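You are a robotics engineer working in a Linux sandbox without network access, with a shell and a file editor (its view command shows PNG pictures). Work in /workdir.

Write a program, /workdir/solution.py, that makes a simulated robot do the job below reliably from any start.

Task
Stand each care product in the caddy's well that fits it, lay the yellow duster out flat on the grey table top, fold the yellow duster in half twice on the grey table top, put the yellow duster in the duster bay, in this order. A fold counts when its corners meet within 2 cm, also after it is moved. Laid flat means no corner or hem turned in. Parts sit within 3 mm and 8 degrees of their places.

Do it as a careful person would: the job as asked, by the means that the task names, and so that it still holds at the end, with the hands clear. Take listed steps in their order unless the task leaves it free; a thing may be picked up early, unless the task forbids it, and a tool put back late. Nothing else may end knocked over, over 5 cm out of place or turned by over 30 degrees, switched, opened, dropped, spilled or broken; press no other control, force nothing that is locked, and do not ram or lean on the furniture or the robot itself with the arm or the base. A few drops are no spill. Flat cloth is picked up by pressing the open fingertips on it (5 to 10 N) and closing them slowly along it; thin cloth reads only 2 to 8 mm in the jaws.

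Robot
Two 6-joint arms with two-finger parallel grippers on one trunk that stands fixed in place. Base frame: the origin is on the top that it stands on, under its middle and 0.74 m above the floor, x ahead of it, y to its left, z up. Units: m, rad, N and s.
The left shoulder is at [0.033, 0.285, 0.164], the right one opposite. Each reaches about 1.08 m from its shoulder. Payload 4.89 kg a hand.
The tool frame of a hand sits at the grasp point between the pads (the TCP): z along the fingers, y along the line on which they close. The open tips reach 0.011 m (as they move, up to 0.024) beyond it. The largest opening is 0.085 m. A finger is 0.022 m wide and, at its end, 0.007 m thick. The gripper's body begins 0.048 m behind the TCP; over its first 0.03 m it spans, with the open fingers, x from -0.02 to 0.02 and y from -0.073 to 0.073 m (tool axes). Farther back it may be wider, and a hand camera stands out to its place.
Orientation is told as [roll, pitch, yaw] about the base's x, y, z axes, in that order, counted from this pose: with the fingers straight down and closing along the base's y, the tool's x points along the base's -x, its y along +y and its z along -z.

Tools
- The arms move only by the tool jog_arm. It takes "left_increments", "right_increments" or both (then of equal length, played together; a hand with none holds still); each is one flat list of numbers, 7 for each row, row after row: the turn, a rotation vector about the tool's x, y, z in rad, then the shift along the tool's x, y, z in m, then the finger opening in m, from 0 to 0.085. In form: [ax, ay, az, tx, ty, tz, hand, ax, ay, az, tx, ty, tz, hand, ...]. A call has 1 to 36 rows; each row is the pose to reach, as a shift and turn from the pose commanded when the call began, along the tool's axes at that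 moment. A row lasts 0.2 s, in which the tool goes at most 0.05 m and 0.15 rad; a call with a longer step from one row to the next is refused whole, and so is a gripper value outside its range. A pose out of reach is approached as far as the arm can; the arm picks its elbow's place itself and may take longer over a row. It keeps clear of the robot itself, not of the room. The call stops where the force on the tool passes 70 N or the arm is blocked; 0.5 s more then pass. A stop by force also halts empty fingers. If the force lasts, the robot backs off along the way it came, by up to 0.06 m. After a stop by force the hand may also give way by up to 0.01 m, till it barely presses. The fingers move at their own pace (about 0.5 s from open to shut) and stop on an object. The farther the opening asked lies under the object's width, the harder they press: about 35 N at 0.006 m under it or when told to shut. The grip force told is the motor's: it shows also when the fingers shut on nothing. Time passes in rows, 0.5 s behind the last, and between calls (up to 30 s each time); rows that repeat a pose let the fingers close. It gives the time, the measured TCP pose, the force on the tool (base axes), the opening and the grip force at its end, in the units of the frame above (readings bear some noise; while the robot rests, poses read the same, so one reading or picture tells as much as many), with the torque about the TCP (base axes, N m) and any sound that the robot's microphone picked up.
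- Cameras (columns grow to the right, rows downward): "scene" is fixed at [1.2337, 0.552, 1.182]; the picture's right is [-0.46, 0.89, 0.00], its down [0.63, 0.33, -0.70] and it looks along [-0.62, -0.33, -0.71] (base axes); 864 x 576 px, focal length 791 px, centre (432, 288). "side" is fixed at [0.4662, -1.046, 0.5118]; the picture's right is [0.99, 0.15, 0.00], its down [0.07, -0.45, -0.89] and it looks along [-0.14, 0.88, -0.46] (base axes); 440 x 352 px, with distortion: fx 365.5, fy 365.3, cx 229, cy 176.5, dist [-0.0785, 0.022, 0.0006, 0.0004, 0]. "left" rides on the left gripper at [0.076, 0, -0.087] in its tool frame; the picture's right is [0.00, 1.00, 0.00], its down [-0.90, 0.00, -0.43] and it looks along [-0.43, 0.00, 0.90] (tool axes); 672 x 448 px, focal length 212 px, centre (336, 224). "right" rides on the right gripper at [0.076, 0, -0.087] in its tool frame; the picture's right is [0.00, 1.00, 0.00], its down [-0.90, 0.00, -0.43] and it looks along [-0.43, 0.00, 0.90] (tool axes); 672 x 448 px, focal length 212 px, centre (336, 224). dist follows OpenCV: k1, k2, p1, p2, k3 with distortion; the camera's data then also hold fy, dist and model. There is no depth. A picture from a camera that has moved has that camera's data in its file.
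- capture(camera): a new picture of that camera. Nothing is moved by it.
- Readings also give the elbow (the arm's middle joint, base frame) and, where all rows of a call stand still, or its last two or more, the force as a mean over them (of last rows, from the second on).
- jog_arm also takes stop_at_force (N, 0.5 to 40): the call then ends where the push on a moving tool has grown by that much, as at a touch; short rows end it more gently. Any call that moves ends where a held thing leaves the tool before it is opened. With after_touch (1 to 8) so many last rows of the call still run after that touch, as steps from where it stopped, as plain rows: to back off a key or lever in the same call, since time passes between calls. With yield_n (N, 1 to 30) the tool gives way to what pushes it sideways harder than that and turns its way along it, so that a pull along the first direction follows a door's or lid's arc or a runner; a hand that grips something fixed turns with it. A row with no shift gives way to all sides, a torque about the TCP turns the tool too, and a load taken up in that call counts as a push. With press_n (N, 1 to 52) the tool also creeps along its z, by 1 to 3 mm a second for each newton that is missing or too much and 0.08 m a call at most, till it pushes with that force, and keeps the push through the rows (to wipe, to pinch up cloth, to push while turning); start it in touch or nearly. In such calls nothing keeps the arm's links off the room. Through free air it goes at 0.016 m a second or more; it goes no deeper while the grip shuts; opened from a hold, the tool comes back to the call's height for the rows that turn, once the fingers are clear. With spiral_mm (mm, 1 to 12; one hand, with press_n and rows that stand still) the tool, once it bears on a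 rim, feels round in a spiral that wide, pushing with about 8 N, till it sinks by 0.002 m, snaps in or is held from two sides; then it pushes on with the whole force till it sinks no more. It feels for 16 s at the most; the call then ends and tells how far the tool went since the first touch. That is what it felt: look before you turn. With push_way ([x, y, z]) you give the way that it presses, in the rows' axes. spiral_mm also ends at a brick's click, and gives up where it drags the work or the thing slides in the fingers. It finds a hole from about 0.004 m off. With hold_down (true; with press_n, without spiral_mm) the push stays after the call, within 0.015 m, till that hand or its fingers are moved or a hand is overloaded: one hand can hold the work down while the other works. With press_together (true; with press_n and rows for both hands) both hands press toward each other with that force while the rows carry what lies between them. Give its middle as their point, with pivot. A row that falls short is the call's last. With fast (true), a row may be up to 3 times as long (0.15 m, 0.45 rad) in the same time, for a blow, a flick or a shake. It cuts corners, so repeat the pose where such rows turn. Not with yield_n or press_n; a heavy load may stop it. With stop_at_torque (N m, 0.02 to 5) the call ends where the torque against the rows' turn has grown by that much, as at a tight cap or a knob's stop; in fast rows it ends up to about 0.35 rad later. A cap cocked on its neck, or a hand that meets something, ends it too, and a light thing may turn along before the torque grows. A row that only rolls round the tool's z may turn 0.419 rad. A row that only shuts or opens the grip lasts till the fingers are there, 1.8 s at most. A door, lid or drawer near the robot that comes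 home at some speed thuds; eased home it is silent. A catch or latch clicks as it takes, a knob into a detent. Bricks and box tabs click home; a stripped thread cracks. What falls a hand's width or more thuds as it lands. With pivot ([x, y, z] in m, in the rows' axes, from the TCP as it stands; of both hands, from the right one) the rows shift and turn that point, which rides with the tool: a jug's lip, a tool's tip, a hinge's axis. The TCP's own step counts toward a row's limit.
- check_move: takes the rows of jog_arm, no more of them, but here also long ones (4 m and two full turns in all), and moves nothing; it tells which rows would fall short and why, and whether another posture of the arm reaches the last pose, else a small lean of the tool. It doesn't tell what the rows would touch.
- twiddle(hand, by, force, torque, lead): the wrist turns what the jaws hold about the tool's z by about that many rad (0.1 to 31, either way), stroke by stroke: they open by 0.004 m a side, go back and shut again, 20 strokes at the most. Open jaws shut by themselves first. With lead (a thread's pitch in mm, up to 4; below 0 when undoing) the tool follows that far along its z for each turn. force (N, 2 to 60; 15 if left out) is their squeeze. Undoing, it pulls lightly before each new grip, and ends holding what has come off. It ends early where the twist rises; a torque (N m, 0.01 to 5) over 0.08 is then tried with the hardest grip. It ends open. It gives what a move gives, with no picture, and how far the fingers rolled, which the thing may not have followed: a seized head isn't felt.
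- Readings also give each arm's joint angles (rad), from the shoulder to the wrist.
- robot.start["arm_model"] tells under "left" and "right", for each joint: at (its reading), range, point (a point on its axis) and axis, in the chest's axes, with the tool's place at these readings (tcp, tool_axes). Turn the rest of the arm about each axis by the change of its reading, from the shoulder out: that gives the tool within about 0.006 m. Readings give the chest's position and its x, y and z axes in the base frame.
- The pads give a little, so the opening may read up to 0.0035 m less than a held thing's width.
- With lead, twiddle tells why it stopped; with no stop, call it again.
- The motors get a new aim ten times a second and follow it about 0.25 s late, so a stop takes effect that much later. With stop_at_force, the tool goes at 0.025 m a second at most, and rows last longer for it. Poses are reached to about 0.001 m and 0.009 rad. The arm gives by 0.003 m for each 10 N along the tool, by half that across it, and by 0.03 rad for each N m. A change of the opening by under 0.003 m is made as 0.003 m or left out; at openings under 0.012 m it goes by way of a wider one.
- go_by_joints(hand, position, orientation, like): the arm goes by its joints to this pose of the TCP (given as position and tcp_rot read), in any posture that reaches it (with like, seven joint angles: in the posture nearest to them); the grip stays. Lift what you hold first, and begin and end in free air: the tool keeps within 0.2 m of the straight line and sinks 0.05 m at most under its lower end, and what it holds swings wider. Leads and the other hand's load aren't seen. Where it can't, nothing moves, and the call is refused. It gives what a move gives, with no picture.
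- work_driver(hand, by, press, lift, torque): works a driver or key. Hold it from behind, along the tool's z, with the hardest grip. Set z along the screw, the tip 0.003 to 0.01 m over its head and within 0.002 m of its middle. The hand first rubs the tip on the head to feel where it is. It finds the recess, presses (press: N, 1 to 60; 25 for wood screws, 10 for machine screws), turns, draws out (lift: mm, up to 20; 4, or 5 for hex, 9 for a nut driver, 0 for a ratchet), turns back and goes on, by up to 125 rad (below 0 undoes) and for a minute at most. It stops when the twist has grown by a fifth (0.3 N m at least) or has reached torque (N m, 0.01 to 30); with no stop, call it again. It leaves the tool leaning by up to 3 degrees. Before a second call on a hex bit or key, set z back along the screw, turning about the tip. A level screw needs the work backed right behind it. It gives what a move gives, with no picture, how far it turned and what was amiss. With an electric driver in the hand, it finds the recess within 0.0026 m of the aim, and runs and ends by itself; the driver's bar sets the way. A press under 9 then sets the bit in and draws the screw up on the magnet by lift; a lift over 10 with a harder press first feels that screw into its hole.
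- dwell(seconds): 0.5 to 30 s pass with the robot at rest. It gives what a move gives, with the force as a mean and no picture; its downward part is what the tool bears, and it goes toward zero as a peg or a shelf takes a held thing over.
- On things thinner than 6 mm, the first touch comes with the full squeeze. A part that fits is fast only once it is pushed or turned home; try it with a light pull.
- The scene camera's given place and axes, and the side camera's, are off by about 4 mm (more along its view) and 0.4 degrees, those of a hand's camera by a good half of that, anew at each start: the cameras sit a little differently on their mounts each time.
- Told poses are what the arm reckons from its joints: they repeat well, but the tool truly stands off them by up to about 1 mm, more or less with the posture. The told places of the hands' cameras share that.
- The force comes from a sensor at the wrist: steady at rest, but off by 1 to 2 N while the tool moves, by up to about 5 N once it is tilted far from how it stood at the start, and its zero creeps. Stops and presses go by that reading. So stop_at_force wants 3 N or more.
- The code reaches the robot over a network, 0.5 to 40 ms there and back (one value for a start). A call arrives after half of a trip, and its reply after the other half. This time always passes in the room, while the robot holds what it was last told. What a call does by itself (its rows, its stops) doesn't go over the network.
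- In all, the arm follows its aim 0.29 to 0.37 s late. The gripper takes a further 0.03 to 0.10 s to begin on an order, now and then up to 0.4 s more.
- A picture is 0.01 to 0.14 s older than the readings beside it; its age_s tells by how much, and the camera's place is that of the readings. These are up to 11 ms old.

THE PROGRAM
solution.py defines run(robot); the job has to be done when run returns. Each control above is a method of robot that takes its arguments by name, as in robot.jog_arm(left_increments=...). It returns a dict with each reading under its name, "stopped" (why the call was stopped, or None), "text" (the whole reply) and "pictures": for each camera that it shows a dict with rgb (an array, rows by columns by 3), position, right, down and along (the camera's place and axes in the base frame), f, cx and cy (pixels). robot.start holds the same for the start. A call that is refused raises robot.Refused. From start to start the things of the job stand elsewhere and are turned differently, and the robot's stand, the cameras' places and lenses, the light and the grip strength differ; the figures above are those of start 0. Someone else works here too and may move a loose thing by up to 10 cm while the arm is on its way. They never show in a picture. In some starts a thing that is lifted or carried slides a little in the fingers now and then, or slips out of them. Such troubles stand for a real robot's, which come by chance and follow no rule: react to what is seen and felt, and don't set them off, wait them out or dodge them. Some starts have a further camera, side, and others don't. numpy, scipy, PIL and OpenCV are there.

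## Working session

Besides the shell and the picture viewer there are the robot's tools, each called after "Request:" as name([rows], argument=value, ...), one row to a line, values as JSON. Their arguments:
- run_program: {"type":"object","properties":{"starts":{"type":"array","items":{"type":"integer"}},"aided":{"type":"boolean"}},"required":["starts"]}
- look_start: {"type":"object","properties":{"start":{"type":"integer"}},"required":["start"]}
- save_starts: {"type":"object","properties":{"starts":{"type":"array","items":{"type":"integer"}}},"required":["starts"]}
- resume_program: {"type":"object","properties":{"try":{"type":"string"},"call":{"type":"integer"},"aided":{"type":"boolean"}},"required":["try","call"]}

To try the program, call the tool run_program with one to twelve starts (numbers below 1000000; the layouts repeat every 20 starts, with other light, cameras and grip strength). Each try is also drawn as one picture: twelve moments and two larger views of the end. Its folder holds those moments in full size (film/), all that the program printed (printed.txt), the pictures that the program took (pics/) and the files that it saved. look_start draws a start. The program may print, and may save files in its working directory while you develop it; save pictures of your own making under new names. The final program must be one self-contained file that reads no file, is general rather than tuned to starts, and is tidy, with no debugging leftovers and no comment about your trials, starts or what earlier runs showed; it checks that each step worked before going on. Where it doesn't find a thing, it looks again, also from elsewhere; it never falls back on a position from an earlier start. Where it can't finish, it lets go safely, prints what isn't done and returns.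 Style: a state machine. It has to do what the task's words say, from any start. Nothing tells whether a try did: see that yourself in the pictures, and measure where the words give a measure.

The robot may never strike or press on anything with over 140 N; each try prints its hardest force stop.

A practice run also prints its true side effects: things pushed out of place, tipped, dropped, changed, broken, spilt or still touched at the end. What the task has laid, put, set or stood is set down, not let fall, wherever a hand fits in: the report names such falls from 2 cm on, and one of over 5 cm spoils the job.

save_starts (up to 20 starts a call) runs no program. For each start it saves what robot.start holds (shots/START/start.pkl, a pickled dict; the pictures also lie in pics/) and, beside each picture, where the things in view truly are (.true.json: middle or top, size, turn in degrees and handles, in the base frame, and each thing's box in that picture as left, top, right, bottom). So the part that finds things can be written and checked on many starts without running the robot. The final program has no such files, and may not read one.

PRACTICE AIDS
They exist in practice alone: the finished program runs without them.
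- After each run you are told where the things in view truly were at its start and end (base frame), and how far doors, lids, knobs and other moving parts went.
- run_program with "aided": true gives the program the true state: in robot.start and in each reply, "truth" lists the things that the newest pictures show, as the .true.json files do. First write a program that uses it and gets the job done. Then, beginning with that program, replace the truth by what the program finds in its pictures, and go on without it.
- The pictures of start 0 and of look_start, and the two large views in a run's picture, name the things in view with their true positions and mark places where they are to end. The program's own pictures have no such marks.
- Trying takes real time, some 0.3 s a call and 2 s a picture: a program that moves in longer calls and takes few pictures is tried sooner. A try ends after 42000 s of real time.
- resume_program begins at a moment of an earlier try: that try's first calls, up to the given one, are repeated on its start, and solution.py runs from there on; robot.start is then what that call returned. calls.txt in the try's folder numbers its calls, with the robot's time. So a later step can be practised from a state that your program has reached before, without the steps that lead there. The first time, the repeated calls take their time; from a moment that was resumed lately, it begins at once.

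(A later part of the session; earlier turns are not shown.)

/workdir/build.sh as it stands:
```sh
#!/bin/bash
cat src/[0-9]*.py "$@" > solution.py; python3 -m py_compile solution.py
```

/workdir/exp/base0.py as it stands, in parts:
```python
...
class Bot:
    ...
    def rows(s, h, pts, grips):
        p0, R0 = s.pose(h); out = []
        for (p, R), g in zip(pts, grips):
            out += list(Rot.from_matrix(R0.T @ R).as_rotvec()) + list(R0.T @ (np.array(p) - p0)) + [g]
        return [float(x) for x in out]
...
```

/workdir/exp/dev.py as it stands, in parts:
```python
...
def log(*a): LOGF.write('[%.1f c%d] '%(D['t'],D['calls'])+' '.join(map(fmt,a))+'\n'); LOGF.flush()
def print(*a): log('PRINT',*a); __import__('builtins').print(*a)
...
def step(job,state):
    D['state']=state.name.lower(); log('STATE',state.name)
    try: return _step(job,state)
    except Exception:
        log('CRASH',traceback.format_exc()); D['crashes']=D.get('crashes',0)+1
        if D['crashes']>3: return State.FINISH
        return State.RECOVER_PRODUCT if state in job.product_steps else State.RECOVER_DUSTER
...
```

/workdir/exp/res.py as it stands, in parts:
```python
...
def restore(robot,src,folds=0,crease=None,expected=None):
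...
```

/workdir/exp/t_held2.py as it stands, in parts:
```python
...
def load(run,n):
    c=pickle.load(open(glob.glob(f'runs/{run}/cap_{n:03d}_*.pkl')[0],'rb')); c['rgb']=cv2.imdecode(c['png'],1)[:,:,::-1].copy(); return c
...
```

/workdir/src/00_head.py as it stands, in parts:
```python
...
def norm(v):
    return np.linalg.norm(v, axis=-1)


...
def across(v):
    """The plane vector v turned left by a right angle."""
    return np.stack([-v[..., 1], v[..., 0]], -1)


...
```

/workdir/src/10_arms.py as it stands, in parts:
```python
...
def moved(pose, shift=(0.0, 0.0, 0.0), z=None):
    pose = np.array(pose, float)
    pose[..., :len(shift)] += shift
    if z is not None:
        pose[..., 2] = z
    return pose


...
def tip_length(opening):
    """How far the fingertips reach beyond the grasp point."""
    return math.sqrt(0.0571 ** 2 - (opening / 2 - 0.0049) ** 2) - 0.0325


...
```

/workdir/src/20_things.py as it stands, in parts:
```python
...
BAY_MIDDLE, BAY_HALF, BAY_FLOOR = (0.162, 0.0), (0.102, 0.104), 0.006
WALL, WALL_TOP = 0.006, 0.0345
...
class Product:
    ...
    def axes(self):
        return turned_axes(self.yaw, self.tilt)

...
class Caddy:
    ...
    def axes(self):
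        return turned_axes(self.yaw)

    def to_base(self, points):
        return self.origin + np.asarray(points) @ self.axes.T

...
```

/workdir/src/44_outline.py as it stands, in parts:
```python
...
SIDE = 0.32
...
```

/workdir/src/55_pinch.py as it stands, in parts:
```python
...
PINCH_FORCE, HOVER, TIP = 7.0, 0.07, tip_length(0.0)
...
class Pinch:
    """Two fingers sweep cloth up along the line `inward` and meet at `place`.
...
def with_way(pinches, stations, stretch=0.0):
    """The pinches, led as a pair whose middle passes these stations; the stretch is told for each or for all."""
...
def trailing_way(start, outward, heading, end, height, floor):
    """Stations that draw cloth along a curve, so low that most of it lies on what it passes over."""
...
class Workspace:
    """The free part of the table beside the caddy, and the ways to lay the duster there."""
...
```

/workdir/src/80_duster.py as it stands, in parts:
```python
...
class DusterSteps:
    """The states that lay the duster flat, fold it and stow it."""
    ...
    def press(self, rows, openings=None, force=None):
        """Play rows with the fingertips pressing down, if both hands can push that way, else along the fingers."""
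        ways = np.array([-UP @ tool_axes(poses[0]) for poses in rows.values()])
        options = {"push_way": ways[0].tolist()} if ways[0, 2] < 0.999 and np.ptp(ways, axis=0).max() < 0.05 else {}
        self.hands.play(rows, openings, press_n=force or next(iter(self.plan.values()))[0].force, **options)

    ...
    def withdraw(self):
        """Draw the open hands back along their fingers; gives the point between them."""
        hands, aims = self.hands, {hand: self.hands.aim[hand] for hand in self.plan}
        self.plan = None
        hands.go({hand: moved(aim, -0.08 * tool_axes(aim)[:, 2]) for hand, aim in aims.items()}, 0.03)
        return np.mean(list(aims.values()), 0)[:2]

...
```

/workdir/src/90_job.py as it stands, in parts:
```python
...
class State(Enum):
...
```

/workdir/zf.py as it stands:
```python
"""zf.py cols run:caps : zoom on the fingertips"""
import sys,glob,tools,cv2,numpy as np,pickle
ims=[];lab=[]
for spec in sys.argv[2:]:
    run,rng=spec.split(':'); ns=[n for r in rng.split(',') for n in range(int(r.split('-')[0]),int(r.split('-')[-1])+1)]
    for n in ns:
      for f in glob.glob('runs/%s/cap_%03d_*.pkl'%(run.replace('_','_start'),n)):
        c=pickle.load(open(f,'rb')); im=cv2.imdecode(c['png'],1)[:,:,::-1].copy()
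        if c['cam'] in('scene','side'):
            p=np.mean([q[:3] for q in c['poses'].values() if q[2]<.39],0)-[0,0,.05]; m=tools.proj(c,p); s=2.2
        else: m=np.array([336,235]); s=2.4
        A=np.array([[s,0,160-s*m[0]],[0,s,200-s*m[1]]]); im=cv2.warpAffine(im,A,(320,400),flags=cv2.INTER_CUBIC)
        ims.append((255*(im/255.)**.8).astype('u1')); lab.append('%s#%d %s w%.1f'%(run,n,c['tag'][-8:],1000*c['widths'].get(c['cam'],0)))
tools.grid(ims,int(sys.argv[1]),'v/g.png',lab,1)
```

```bash
cd /workdir; grep -h 'RESULT\|VARIANT\|PRINT\|CRASH\|FOLDED\|best_plan' runs/03[01]_start4/log.txt | cut -c1-330
```

```text
[0.0 c0] VARIANT FOLD_WAYS=(0,(((0,1),.6,0),))
[443.4 c2] FOLDED? 1 True gap 4 [[0.25, 165.5, -1.25], [0.25, -162.5, -1.25], [0.25, -165.5, 0.75], [-0.75, 162.5, 1.75]]
[443.4 c2]   best_plan 0.1s [[right, [0.3079, -0.0011], [0.0104, -0.9999], -0.3, [0.3007, -0.0012, 0.0266, 0.0104, -0.3, -0.0], [0.3115, 0.0038, 0.0304, -0.0, -0.3, -0.6]], [left, [0.425, 0.0001], [0.0104, -0.9999], 0.3, [0.4323, 0.0002, 0.0266, -3.1312, -0.3, 0.0], [0.4405, 0.0038, 0.0304, -3.1416, -0.3, 0.6]]]
[465.3 c8] RESULT fold 1 pinched w [8.0, 5.6] gap 249 [[-2, -44, 0], [1, 39, 0], [2, 38, -1], [2, -41, -1]]
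[468.3 c10] RESULT fold 1 hanging w [4.4, 4.4] gap 41 [[-7, 5, 34], [9, -13, 26], [1, -14, 30], [-3, 23, 43]]
[471.4 c13] RESULT fold 1 laid w [4.8, 4.4] gap 20 [[-4, -1, 3], [7, -5, 3], [4, -4, 5], [-6, 10, 1]]
[485.2 c17] FOLDED? 2 False gap 20 [[-4.25, -0.75, 0.5], [6.75, -4.75, -0.5], [3.75, -4.75, 2.5], [-6.25, 10.25, -2.5]]
[485.2 c17]   best_plan 0.1s [[left, [0.3737, -0.014], [0.0111, -0.9999], 0.0, [0.3737, -0.014, 0.0244, 0.0111, 0.0, -0.0], [0.4421, 0.4962, 0.0384, 0.002, 0.0, -0.3]]]
[493.8 c22] RESULT stow 2 pinched w [12.1] gap 18 [[-2, -8, 0], [-2, -6, 0], [0, -4, 0], [-1, -8, 0]]
[495.8 c24] RESULT stow 2 hanging w [12.1] gap 20 [[-6, -2, 4], [5, -6, 3], [10, 0, 8], [-7, 9, 1]]
[500.5 c26] RESULT stow 2 laid w [12.1] gap 18 [[-5, -6, 10], [6, -3, 11], [5, 8, 16], [-6, 3, 7]]
[505.3 c30] FOLDED? 2 True gap 17 [[-5.0, -6.25, -1.0], [6.0, -3.25, 0.0], [5.0, 6.75, 5.0], [-6.0, 2.75, -4.0]]
[0.0 c0] VARIANT FOLD_WAYS=(0,(((1,0),.9,0),))
[443.4 c2] FOLDED? 1 True gap 4 [[0.25, 165.5, -1.25], [0.25, -162.5, -1.25], [0.25, -165.5, 0.75], [-0.75, 162.5, 1.75]]
[443.4 c2]   best_plan 0.2s [[right, [0.3079, -0.0011], [-0.009, 1.0], 0.3, [0.3007, -0.0012, 0.0266, 0.009, -0.3, 0.0], [0.4351, -0.0631, 0.0311, 1.5708, -0.3, 0.9]], [left, [0.4251, -0.0001], [-0.009, 1.0], -0.3, [0.4323, -0.0, 0.0266, -3.1326, -0.3, -0.0], [0.4351, 0.0631, 0.0311, -1.5708, -0.3, -0.9]]]
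[459.8 c8] RESULT fold 1 pinched w [6.0, 7.7] gap 253 [[2, -43, 0], [0, 38, 0], [2, 35, -1], [4, -43, -1]]
[463.5 c10] RESULT fold 1 hanging w [4.4, 3.6] gap 25 [[-6, -7, 30], [7, 7, 29], [13, -1, 30], [-12, 0, 32]]
[466.7 c13] RESULT fold 1 laid w [4.4, 3.6] gap 9 [[-4, -3, 3], [0, 5, 2], [5, -2, 1], [-1, -2, 5]]
[474.0 c17] FOLDED? 2 True gap 9 [[-3.5, -2.0, 0.25], [-0.5, 5.0, -0.75], [5.5, -2.0, -1.75], [-1.5, -1.0, 2.25]]
[474.0 c17]   best_plan 0.1s [[left, [0.4159, -0.0051], [-0.9969, -0.0788], 0.0, [0.4159, -0.0051, 0.0244, -1.4919, 0.0, -0.0], [0.4421, 0.4962, 0.0384, 0.002, 0.0, -0.3]]]
[484.4 c22] RESULT stow 2 pinched w [4.8] gap 13 [[-2, 2, 0], [-1, 1, 0], [-2, 1, 0], [8, -1, 1]]
[486.7 c24] RESULT stow 2 hanging w [3.6] gap 15 [[-6, -3, 3], [-4, 4, 2], [3, -2, 1], [8, 1, 6]]
[493.2 c26] RESULT stow 2 laid w [4.1] gap 23 [[-1, -6, 13], [-2, -5, 11], [2, -5, 7], [1, 16, 17]]
[497.6 c30] FOLDED? 2 True gap 22 [[-1.25, -6.5, 0.75], [-2.25, -4.5, -0.25], [1.75, -4.5, -4.25], [1.75, 15.5, 3.75]]
```

```bash
cd /workdir && ls runs/031_start4/*.pkl | xargs -n1 basename | tr '\n' ' '; python3 zf.py 6 030_4:8-13 031_4:8-13; grep -A14 'STATE STOW' runs/031_start4/log.txt | cut -c1-250
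```

```text
cap_001_inspect.pkl cap_002_fold.pkl cap_003_fold_pinched.pkl cap_004_fold_pinched.pkl cap_005_fold_hanging.pkl cap_006_fold_laid.pkl cap_007_fold_laid.pkl cap_008_inspect.pkl cap_009_stow.pkl cap_010_stow_pinched.pkl cap_011_stow_hanging.pkl cap_012_stow_laid.pkl cap_013_inspect.pkl [474.0 c17] STATE STOW
[474.0 c17]   best_plan 0.1s [[left, [0.4159, -0.0051], [-0.9969, -0.0788], 0.0, [0.4159, -0.0051, 0.0244, -1.4919, 0.0, -0.0], [0.4421, 0.4962, 0.0384, 0.002, 0.0, -0.3]]]
[479.1 c18]   jog 14   l [0.4354, -0.0013, 0.0915, -1.491, 0.002, 0.003] w 0.0423 F [0.2, 0.4, 0.8] r [0.4998, -0.5009, 0.3972, 0.002, -0.002, -0.003] w 0.0852 F [1.1, -0.6, 0.0]
[479.1 c19]   cap 9 left stow
[479.1 c19]   changed 0.0s 0.0278
[481.5 c20]   jog 2   l [0.4368, -0.0013, 0.0261, -1.489, 0.0, -0.119] w 0.0423 F [0.1, 0.1, -0.2]
[484.4 c21]   jog 11 {'press_n': 7.0, 'push_way': [6.938893903907228e-18, 0.11904761904761904, 0.9928885458091925]}  l [0.4235, -0.0032, 0.0255, -1.485, 0.0, -0.3] w 0.0048 F [3.9, 1.6, 7.1]
[484.4 c22]   cap 10 left stow_pinched
[484.4 c22] RESULT stow 2 pinched w [4.8] gap 13 [[-2, 2, 0], [-1, 1, 0], [-2, 1, 0], [8, -1, 1]]
[486.7 c23]   jog 8   l [0.467, 0.008, 0.0838, -1.009, 0.003, -0.002] w 0.0036 F [0.0, 0.6, -0.5]
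[486.7 c24]   cap 11 scene stow_hanging
[486.7 c24] RESULT stow 2 hanging w [3.6] gap 15 [[-6, -3, 3], [-4, 4, 2], [3, -2, 1], [8, 1, 6]]
[493.2 c25]   jog 29   l [0.4387, 0.4967, 0.0394, 0.007, 0.0, -0.298] w 0.0041 F [0.6, 1.3, -0.5]
[493.2 c26]   cap 12 left stow_laid
[493.2 c26] RESULT stow 2 laid w [4.1] gap 23 [[-1, -6, 13], [-2, -5, 11], [2, -5, 7], [1, 16, 17]]
```

View /workdir/v/g.png

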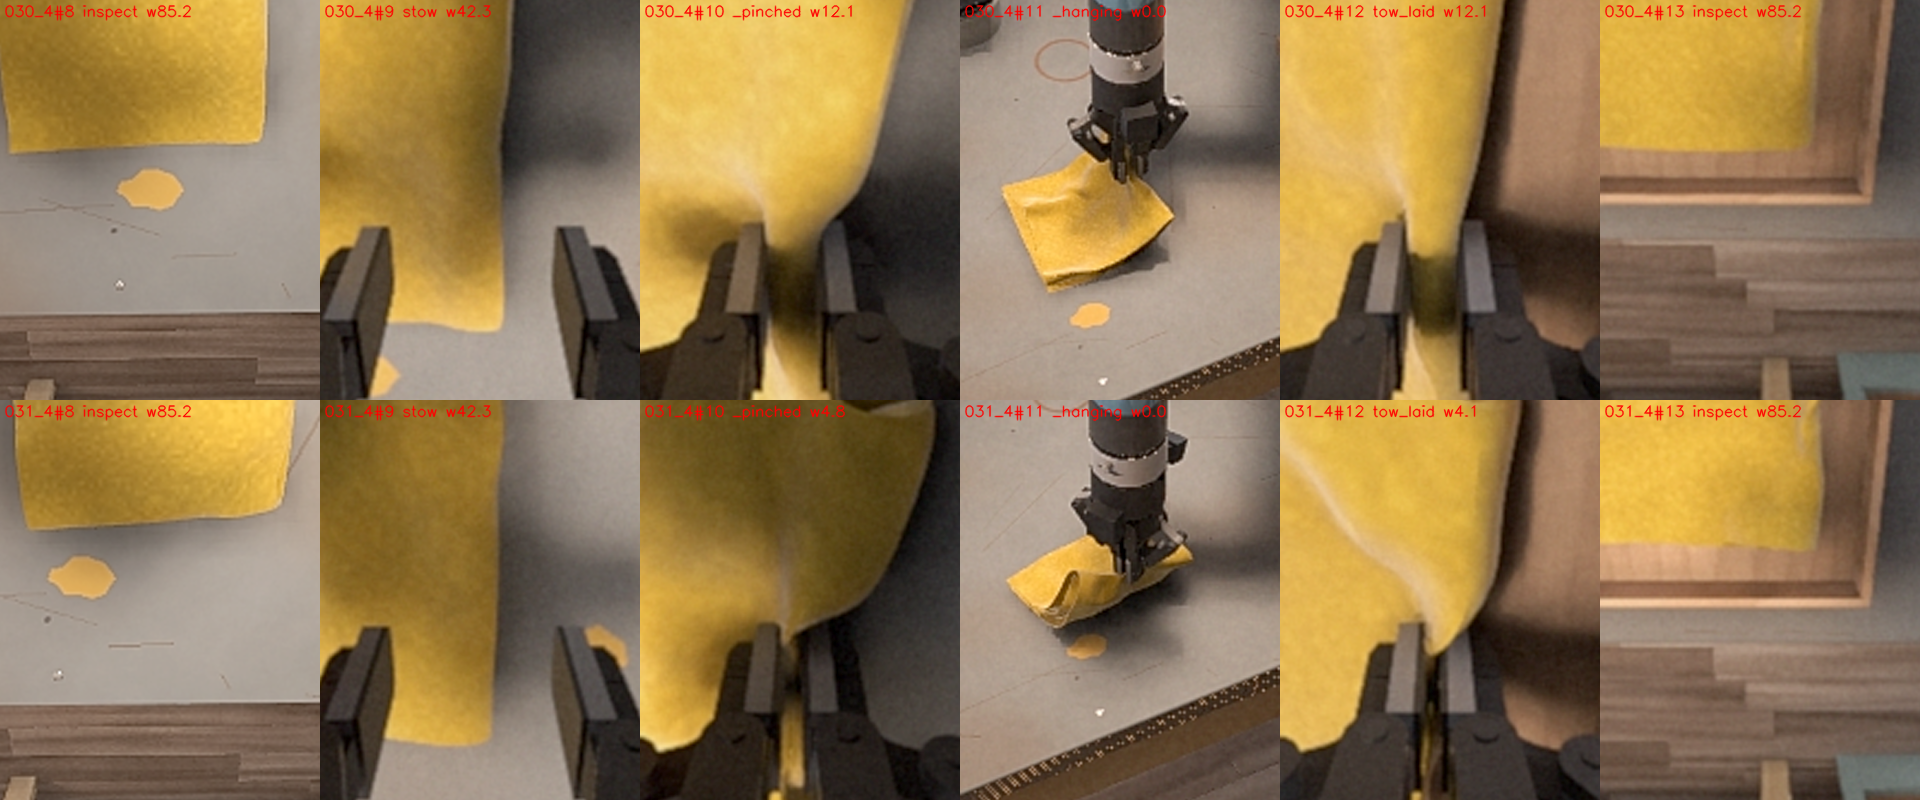

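```bash
cd /workdir && sed -n '264,272p' runs/031_start4/calls.txt; for k in 3 4 6 9 10 14 16; do grep -A12 -m1 'STATE STOW' runs/016_start$k/log.txt | grep press_n | sed 's/.* w /w /' | head -1; done
cat > exp/x7.py <<'E'
def variant():
    q=open('/workdir/exp/queue.txt').read().split('\n'); open('/workdir/exp/queue.txt','w').write('\n'.join(q[1:])); log('VARIANT',q[0]); return eval('dict(%s)'%q[0])
def stows(self, point, inward):
    pinch = Pinch(point + V.get('inset',.012) * inward, across(inward), V['par'], False, force=V.get('force',20))
    heading = self.caddy.axes[:2, 1]
    end = self.caddy.to_base((*BAY_MIDDLE, 0))[:2] + (SIDE / 4 - V.get('inset',.012)-.002) * heading
    way = trailing_way(pinch.place, -inward, heading, end, WALL_TOP + V.get('high',.025), BAY_FLOOR + 0.003)
    yield 0, with_way([pinch], way)
def release(s):
    hands=s.hands; rows={}; openings={}
    for hand,(pinch,_) in s.plan.items():
        openings[hand] = np.clip(np.arange(-1, 11) / 8, 0, 1) * (pinch.opening + 0.002)
        rows[hand] = [moved(hands.aim[hand], (0,0, tip_length(opening) - TIP)) for opening in openings[hand]]
    s.press(rows, openings, V.get('undo',12))
    return s.withdraw()
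def run(robot):
    global V
    V=variant(); globals().update({k:v for k,v in V.items() if k.isupper()})
    if 'par' in V: Workspace.stows=stows; DusterSteps.release_fold=release
    restore(robot,'016_start4',2,(1,0),np.array([.37,0.])); s=JOB.duster
    st=JOB.step(State.INSPECT); st=JOB.step(State.STOW); JOB.step(st)
E
./build.sh exp/dev.py exp/res.py exp/x7.py; printf 'par=.05\nSTOW_FORCE=18,FOLDED_THICKNESS=.0065\nSTOW_FORCE=18,FOLDED_THICKNESS=.0065,STOW_DEPTH=.048\n' > exp/queue.txt
```

```text
264 466.7 s capture
265 468.8 s jog_arm
266 470.1 s jog_arm
267 474.0 s jog_arm
268 474.2 s capture
269 479.1 s jog_arm
270 479.4 s capture
271 481.5 s jog_arm
272 484.4 s jog_arm
w 0.0073 F [-0.4, 2.7, 6.6]
w 0.0109 F [1.1, 5.3, 4.3]
w 0.0085 F [-0.7, -0.1, 5.1]
w 0.006 F [-1.7, 2.8, 8.2]
w 0.004 F [1.2, 1.8, 4.0]
w 0.0108 F [-2.0, 2.7, 5.6]
w 0.0092 F [-1.6, 1.3, 6.9]
```

Request:
resume_program(try="031_start4", call=268, aided=true)

```text
start 4: the program ran to its end; ended at 498 s after 14 calls; force stops 0; side effects: none; picture: runs/032_start4/film.png
truly, at the start (base frame, m): oak oil bottle middle [0.12, -0.176, 0.053], turned -69.0 degrees; touch-up paint pot middle [0.313, -0.306, 0.03], turned 118.0 degrees; wax brush middle [0.2, -0.114, 0.053], turned 82.0 degrees; scratch pen middle [0.252, -0.201, 0.038], turned 115.0 degrees; beeswax tin middle [0.453, -0.138, 0.022], turned -169.0 degrees; glue bottle middle [0.37, -0.071, 0.044], turned 171.0 degrees; wax filler stick middle [0.487, -0.249, 0.03], turned 126.0 degrees; yellow duster middle [0.343, 0.08, 0.019], its own corners [[0.348, -0.016, 0.001], [0.301, 0.112, 0.004], [0.386, 0.199, 0.001], [0.392, 0.011, 0.001]], 28% lying open; grey table top top [0.25, 0.1, 0.0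], turned 90.0 degrees; duster bay top [0.442, 0.43, 0.006], turned 90.0 degrees; oak caddy middle [0.385, 0.43, 0.017], turned 90.0 degrees
truly, at the end (base frame, m): oak oil bottle middle [0.251, 0.35, 0.059], turned -68.0 degrees; touch-up paint pot middle [0.254, 0.507, 0.036], turned 88.0 degrees; wax brush middle [0.243, 0.404, 0.059], turned 172.0 degrees; scratch pen middle [0.243, 0.449, 0.044], turned 85.0 degrees; beeswax tin middle [0.301, 0.43, 0.028], turned -168.0 degrees; glue bottle middle [0.311, 0.356, 0.05], turned 169.0 degrees; wax filler stick middle [0.312, 0.504, 0.036], turned 90.0 degrees; yellow duster middle [0.442, 0.422, 0.013], its own corners [[0.533, 0.355, 0.009], [0.524, 0.356, 0.009], [0.524, 0.356, 0.007], [0.533, 0.376, 0.012]], 26% lying open; grey table top top [0.25, 0.1, 0.0], turned 90.0 degrees; duster bay top [0.442, 0.43, 0.006], turned 90.0 degrees; oak caddy middle [0.385, 0.43, 0.017], turned 90.0 degrees
stow: stopped in row 3 (left hand): the held thing left the tool; the commanded pose is now the measured one
```

Request:
resume_program(try="031_start4", call=268, aided=true)

```text
start 4: the program ran to its end; ended at 497 s after 15 calls; force stops 0; side effects: none; picture: runs/033_start4/film.png
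truly, at the start (base frame, m): oak oil bottle middle [0.12, -0.176, 0.053], turned -69.0 degrees; touch-up paint pot middle [0.313, -0.306, 0.03], turned 118.0 degrees; wax brush middle [0.2, -0.114, 0.053], turned 82.0 degrees; scratch pen middle [0.252, -0.201, 0.038], turned 115.0 degrees; beeswax tin middle [0.453, -0.138, 0.022], turned -169.0 degrees; glue bottle middle [0.37, -0.071, 0.044], turned 171.0 degrees; wax filler stick middle [0.487, -0.249, 0.03], turned 126.0 degrees; yellow duster middle [0.343, 0.08, 0.019], its own corners [[0.348, -0.016, 0.001], [0.301, 0.112, 0.004], [0.386, 0.199, 0.001], [0.392, 0.011, 0.001]], 28% lying open; grey table top top [0.25, 0.1, 0.0], turned 90.0 degrees; duster bay top [0.442, 0.43, 0.006], turned 90.0 degrees; oak caddy middle [0.385, 0.43, 0.017], turned 90.0 degrees
truly, at the end (base frame, m): oak oil bottle middle [0.251, 0.35, 0.059], turned -68.0 degrees; touch-up paint pot middle [0.254, 0.507, 0.036], turned 88.0 degrees; wax brush middle [0.243, 0.404, 0.059], turned 172.0 degrees; scratch pen middle [0.243, 0.449, 0.044], turned 85.0 degrees; beeswax tin middle [0.301, 0.43, 0.028], turned -168.0 degrees; glue bottle middle [0.311, 0.356, 0.05], turned 169.0 degrees; wax filler stick middle [0.312, 0.504, 0.036], turned 90.0 degrees; yellow duster middle [0.44, 0.424, 0.011], its own corners [[0.52, 0.345, 0.01], [0.513, 0.344, 0.01], [0.517, 0.345, 0.007], [0.523, 0.363, 0.014]], 27% lying open; grey table top top [0.25, 0.1, 0.0], turned 90.0 degrees; duster bay top [0.442, 0.43, 0.006], turned 90.0 degrees; oak caddy middle [0.385, 0.43, 0.017], turned 90.0 degrees
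```

Request:
resume_program(try="031_start4", call=268, aided=true)

```text
start 4: the program ran to its end; ended at 502 s after 15 calls; force stops 0; side effects: none; picture: runs/034_start4/film.png
truly, at the start (base frame, m): oak oil bottle middle [0.12, -0.176, 0.053], turned -69.0 degrees; touch-up paint pot middle [0.313, -0.306, 0.03], turned 118.0 degrees; wax brush middle [0.2, -0.114, 0.053], turned 82.0 degrees; scratch pen middle [0.252, -0.201, 0.038], turned 115.0 degrees; beeswax tin middle [0.453, -0.138, 0.022], turned -169.0 degrees; glue bottle middle [0.37, -0.071, 0.044], turned 171.0 degrees; wax filler stick middle [0.487, -0.249, 0.03], turned 126.0 degrees; yellow duster middle [0.343, 0.08, 0.019], its own corners [[0.348, -0.016, 0.001], [0.301, 0.112, 0.004], [0.386, 0.199, 0.001], [0.392, 0.011, 0.001]], 28% lying open; grey table top top [0.25, 0.1, 0.0], turned 90.0 degrees; duster bay top [0.442, 0.43, 0.006], turned 90.0 degrees; oak caddy middle [0.385, 0.43, 0.017], turned 90.0 degrees
truly, at the end (base frame, m): oak oil bottle middle [0.251, 0.35, 0.059], turned -68.0 degrees; touch-up paint pot middle [0.254, 0.507, 0.036], turned 88.0 degrees; wax brush middle [0.243, 0.404, 0.059], turned 172.0 degrees; scratch pen middle [0.243, 0.449, 0.044], turned 85.0 degrees; beeswax tin middle [0.301, 0.43, 0.028], turned -168.0 degrees; glue bottle middle [0.311, 0.356, 0.05], turned 169.0 degrees; wax filler stick middle [0.312, 0.504, 0.036], turned 90.0 degrees; yellow duster middle [0.434, 0.421, 0.011], its own corners [[0.507, 0.335, 0.011], [0.503, 0.335, 0.01], [0.507, 0.337, 0.007], [0.507, 0.351, 0.014]], 26% lying open; grey table top top [0.25, 0.1, 0.0], turned 90.0 degrees; duster bay top [0.442, 0.43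, 0.006], turned 90.0 degrees; oak caddy middle [0.385, 0.43, 0.017], turned 90.0 degrees
```

```bash
cd /workdir; grep -h 'RESULT\|VARIANT\|PRINT\|CRASH\|FOLDED\|press_n' runs/03[234]_start4/log.txt | sed 's/, .push_way[^}]*//' | cut -c1-230;  python3 zf.py 5 032_4:2-6 033_4:2-6 034_4:2-6
```

```text
[0.0 c0] VARIANT par=.05
[475.2 c2] FOLDED? 2 True gap 9 [[-3.5, -2.0, 0.25], [-0.5, 5.0, -0.75], [5.5, -2.0, -1.75], [-1.5, -1.0, 2.25]]
[484.3 c6]   jog 11 {'press_n': 20}  l [0.4399, -0.006, 0.0269, 0.077, -0.003, -0.016] w 0.0027 F [0.5, -5.3, 19.4]
[484.3 c7] RESULT stow 2 pinched w [2.7] gap 12 [[8, -1, 1], [9, -1, 0], [7, -1, 0], [18, -1, 1]]
[486.2 c9] RESULT stow 2 hanging w [2.7] gap 12 [[-6, -4, 3], [-3, 4, 2], [3, -1, 1], [5, 1, 6]]
[492.8 c11] RESULT stow 2 laid w [2.7] gap 23 [[4, -6, 9], [-5, -5, 9], [-5, -4, 7], [4, 16, 11]]
[495.9 c12]   jog 12 {'press_n': 12}  l [0.4416, 0.4978, 0.029, 1.574, 0.002, 0.0] w 0.05 F [-1.3, 0.3, 14.1]
[497.2 c13] PRINT stow: stopped in row 3 (left hand): the held thing left the tool; the commanded pose is now the measured one
[0.0 c0] VARIANT STOW_FORCE=18,FOLDED_THICKNESS=.0065
[475.2 c2] FOLDED? 2 True gap 9 [[-3.5, -2.0, 0.25], [-0.5, 5.0, -0.75], [5.5, -2.0, -1.75], [-1.5, -1.0, 2.25]]
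[483.9 c6]   jog 11 {'press_n': 18}  l [0.4283, -0.0054, 0.0254, -1.496, 0.0, -0.29] w 0.0041 F [8.6, 2.3, 15.3]
[483.9 c7] RESULT stow 2 pinched w [4.1] gap 12 [[2, 1, 0], [3, 1, 0], [3, 0, 0], [12, -2, 0]]
[486.3 c9] RESULT stow 2 hanging w [3.6] gap 17 [[-7, -3, 3], [-5, 4, 2], [1, -2, 1], [9, 0, 6]]
[492.8 c11] RESULT stow 2 laid w [3.6] gap 22 [[2, -5, 10], [-5, -5, 10], [-1, -5, 7], [4, 14, 15]]
[497.2 c15] FOLDED? 2 True gap 22 [[1.75, -4.25, -0.25], [-5.25, -5.25, -0.25], [-1.25, -4.25, -3.25], [4.75, 13.75, 3.75]]
[0.0 c0] VARIANT STOW_FORCE=18,FOLDED_THICKNESS=.0065,STOW_DEPTH=.048
[475.2 c2] FOLDED? 2 True gap 9 [[-3.5, -2.0, 0.25], [-0.5, 5.0, -0.75], [5.5, -2.0, -1.75], [-1.5, -1.0, 2.25]]
[484.0 c6]   jog 11 {'press_n': 18}  l [0.4147, -0.0058, 0.0263, -1.497, -0.004, -0.286] w 0.0109 F [9.7, 1.9, 14.9]
[484.0 c7] RESULT stow 2 pinched w [10.9] gap 9 [[-5, 1, 0], [-4, 0, 0], [-5, 0, 0], [0, 2, 0]]
[486.4 c9] RESULT stow 2 hanging w [10.9] gap 11 [[-6, -3, 3], [-3, 4, 2], [4, -3, 1], [5, 1, 6]]
[492.9 c11] RESULT stow 2 laid w [9.5] gap 18 [[1, -5, 11], [-3, -4, 10], [1, -3, 7], [1, 12, 16]]
[502.1 c15] FOLDED? 2 True gap 17 [[1.0, -4.5, 0.5], [-3.0, -4.5, -0.5], [1.0, -2.5, -3.5], [1.0, 11.5, 3.5]]
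```

View /workdir/v/g.png

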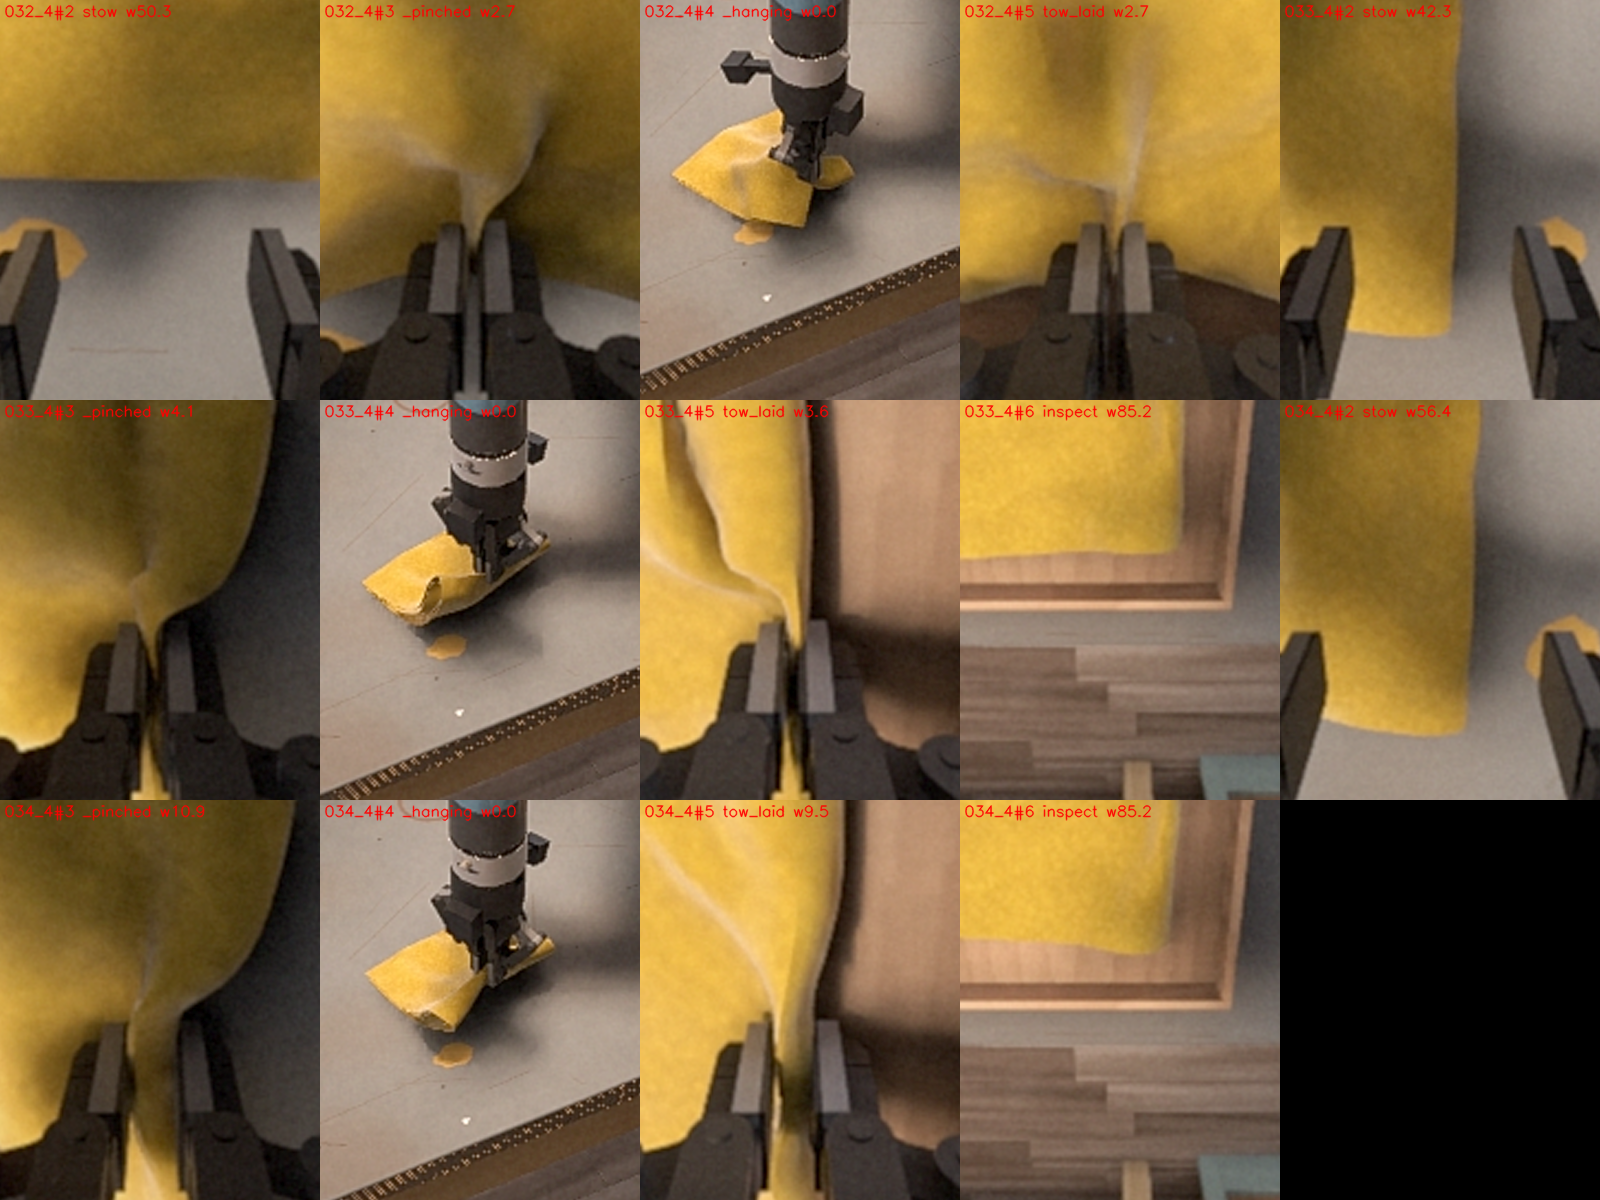

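```bash
cd /workdir && cat > exp/t_stow.py <<'E'
import glob,pickle,numpy as np,sys
np.set_printoptions(linewidth=200,suppress=True)
for r in sorted(g for a in sys.argv[1:] for g in glob.glob(f'/workdir/runs/{a}_start*')):
    fs=sorted(glob.glob(r+'/cap_*.pkl'))
    for i,f in enumerate(fs):
        if not f.endswith('_stow.pkl'): continue
        j=next((j for j in range(i,len(fs)) if 'inspect' in fs[j]),None)
        if j is None or j-i<3: continue
        out=[]
        for q in (i-1,j):
            c=pickle.load(open(fs[q],'rb')); d=c['truth']['yellow duster']; k=np.array(d['own_corners']); 
            if q==i-1: order=np.argsort(k[:,2]); 
            v=np.array(d['centre'][:2])-k[:,:2].mean(0)
            if q==i-1:
                p=pickle.load(open(fs[j-1],'rb')); s=pickle.load(open(f,'rb')); h=s['cam']; u=s['poses'][h][:2]-np.array(d['centre'][:2]); u/=np.linalg.norm(u); w=p['widths'][h]
            else: u=np.array([0,1.])
            n=np.array([-u[1],u[0]]); n*=np.sign(n@v); k=k[order]; k[:,:2]-=k[:,:2].mean(0)
            out.append('along %s side %s z %s gap %2.0f'%((k[:,:2]@u*1000).round().astype(int),(k[:,:2]@n*1000).round().astype(int),(k[:,2]*1000).astype(int),1000*np.linalg.norm(k[:,None]-k,axis=-1).max()))
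        print(r[14:].ljust(12),'w %.1f'%(w*1000),' -> '.join(out))
E
python3 exp/t_stow.py 016 023 030 031 033 034; python3 - <<'E'
import pickle,cv2,numpy as np
ims=[]
for r,n in (('031',8),('031',13),('033',6),('034',6)):
    import glob
    c=pickle.load(open(glob.glob(f'/workdir/runs/{r}_start4/cap_{n:03d}_*')[0],'rb')); ims.append(cv2.imdecode(c['png'],1))
cv2.imwrite('/workdir/v/g.png',cv2.resize(np.hstack([i[50:240,240:430] for i in ims]),None,fx=2.5,fy=2.5,interpolation=cv2.INTER_CUBIC))
E
```

```text
016_start10  w 3.6 along [10 -5 -5  0] side [-6  6  0  1] z [1 2 4 8] gap 20 -> along [ 8 -3 -4  0] side [-5  4  0  1] z [ 7  8 10 14] gap 14
016_start14  w 10.8 along [-12  10  -4   7] side [11 -6  4 -9] z [1 1 4 4] gap 27 -> along [-12   2  -7  18] side [ 10  -4   6 -11] z [24  7 19  7] gap 40
016_start16  w 4.9 along [ -6 -10  14   3] side [ 5  7 -4 -7] z [1 2 5 7] gap 27 -> along [-6 -8  4 10] side [  4   7  -1 -12] z [11 12 11  9] gap 26
016_start3   w 4.8 along [ 8 -5  5 -7] side [-4  3 -4  4] z [1 3 7 7] gap 18 -> along [ 3 -4  3 -3] side [-6  1  1  3] z [ 7 13 16 15] gap 13
016_start4   w 9.5 along [  8 -10   8  -6] side [-5  3 -2  5] z [ 1  1  4 15] gap 22 -> along [  4 -12   3   6] side [-4  2 -2  2] z [ 7 10 10 20] gap 21
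016_start6   w 4.8 along [ 6 -3 -3 -1] side [-2  1 -1  3] z [ 1  9 11 12] gap 14 -> along [ 2 -1 -2  1] side [-5  2 -2  5] z [ 9 17 19 20] gap 15
016_start9   w 3.6 along [ 9 -7 -8  5] side [-6  1  1  5] z [ 1  7  9 18] gap 21 -> along [ 4 -7 -6  7] side [-10  -2   1  12] z [ 9 14 14 25] gap 27
023_start4   w 4.4 along [-4 10 -6  1] side [ 3 -5  4 -3] z [1 1 2 6] gap 18 -> along [-2  5 -3  1] side [ 0 -3  1  3] z [ 9  7 11 13] gap 10
030_start4   w 12.1 along [10 -4 -1 -5] side [-7  7 -4  4] z [1 3 4 6] gap 20 -> along [ 3 -3 -6  7] side [-6  6 -5  5] z [ 7 11 10 16] gap 17
031_start4   w 4.1 along [ 5  0 -4 -2] side [-2  5 -2 -1] z [1 2 3 5] gap  9 -> along [-5 -5 -7 15] side [-2  2  1 -2] z [ 7 11 12 15] gap 22
033_start4   w 3.6 along [ 5  0 -4 -2] side [-2  5 -2 -1] z [1 2 3 5] gap  9 -> along [-4 -5 -4 14] side [ 1  5 -2 -5] z [ 7 10 10 14] gap 22
034_start4   w 9.5 along [ 5  0 -4 -2] side [-2  5 -2 -1] z [1 2 3 5] gap  9 -> along [-3 -5 -5 11] side [-1  3 -1 -1] z [ 7 10 11 14] gap 17
```

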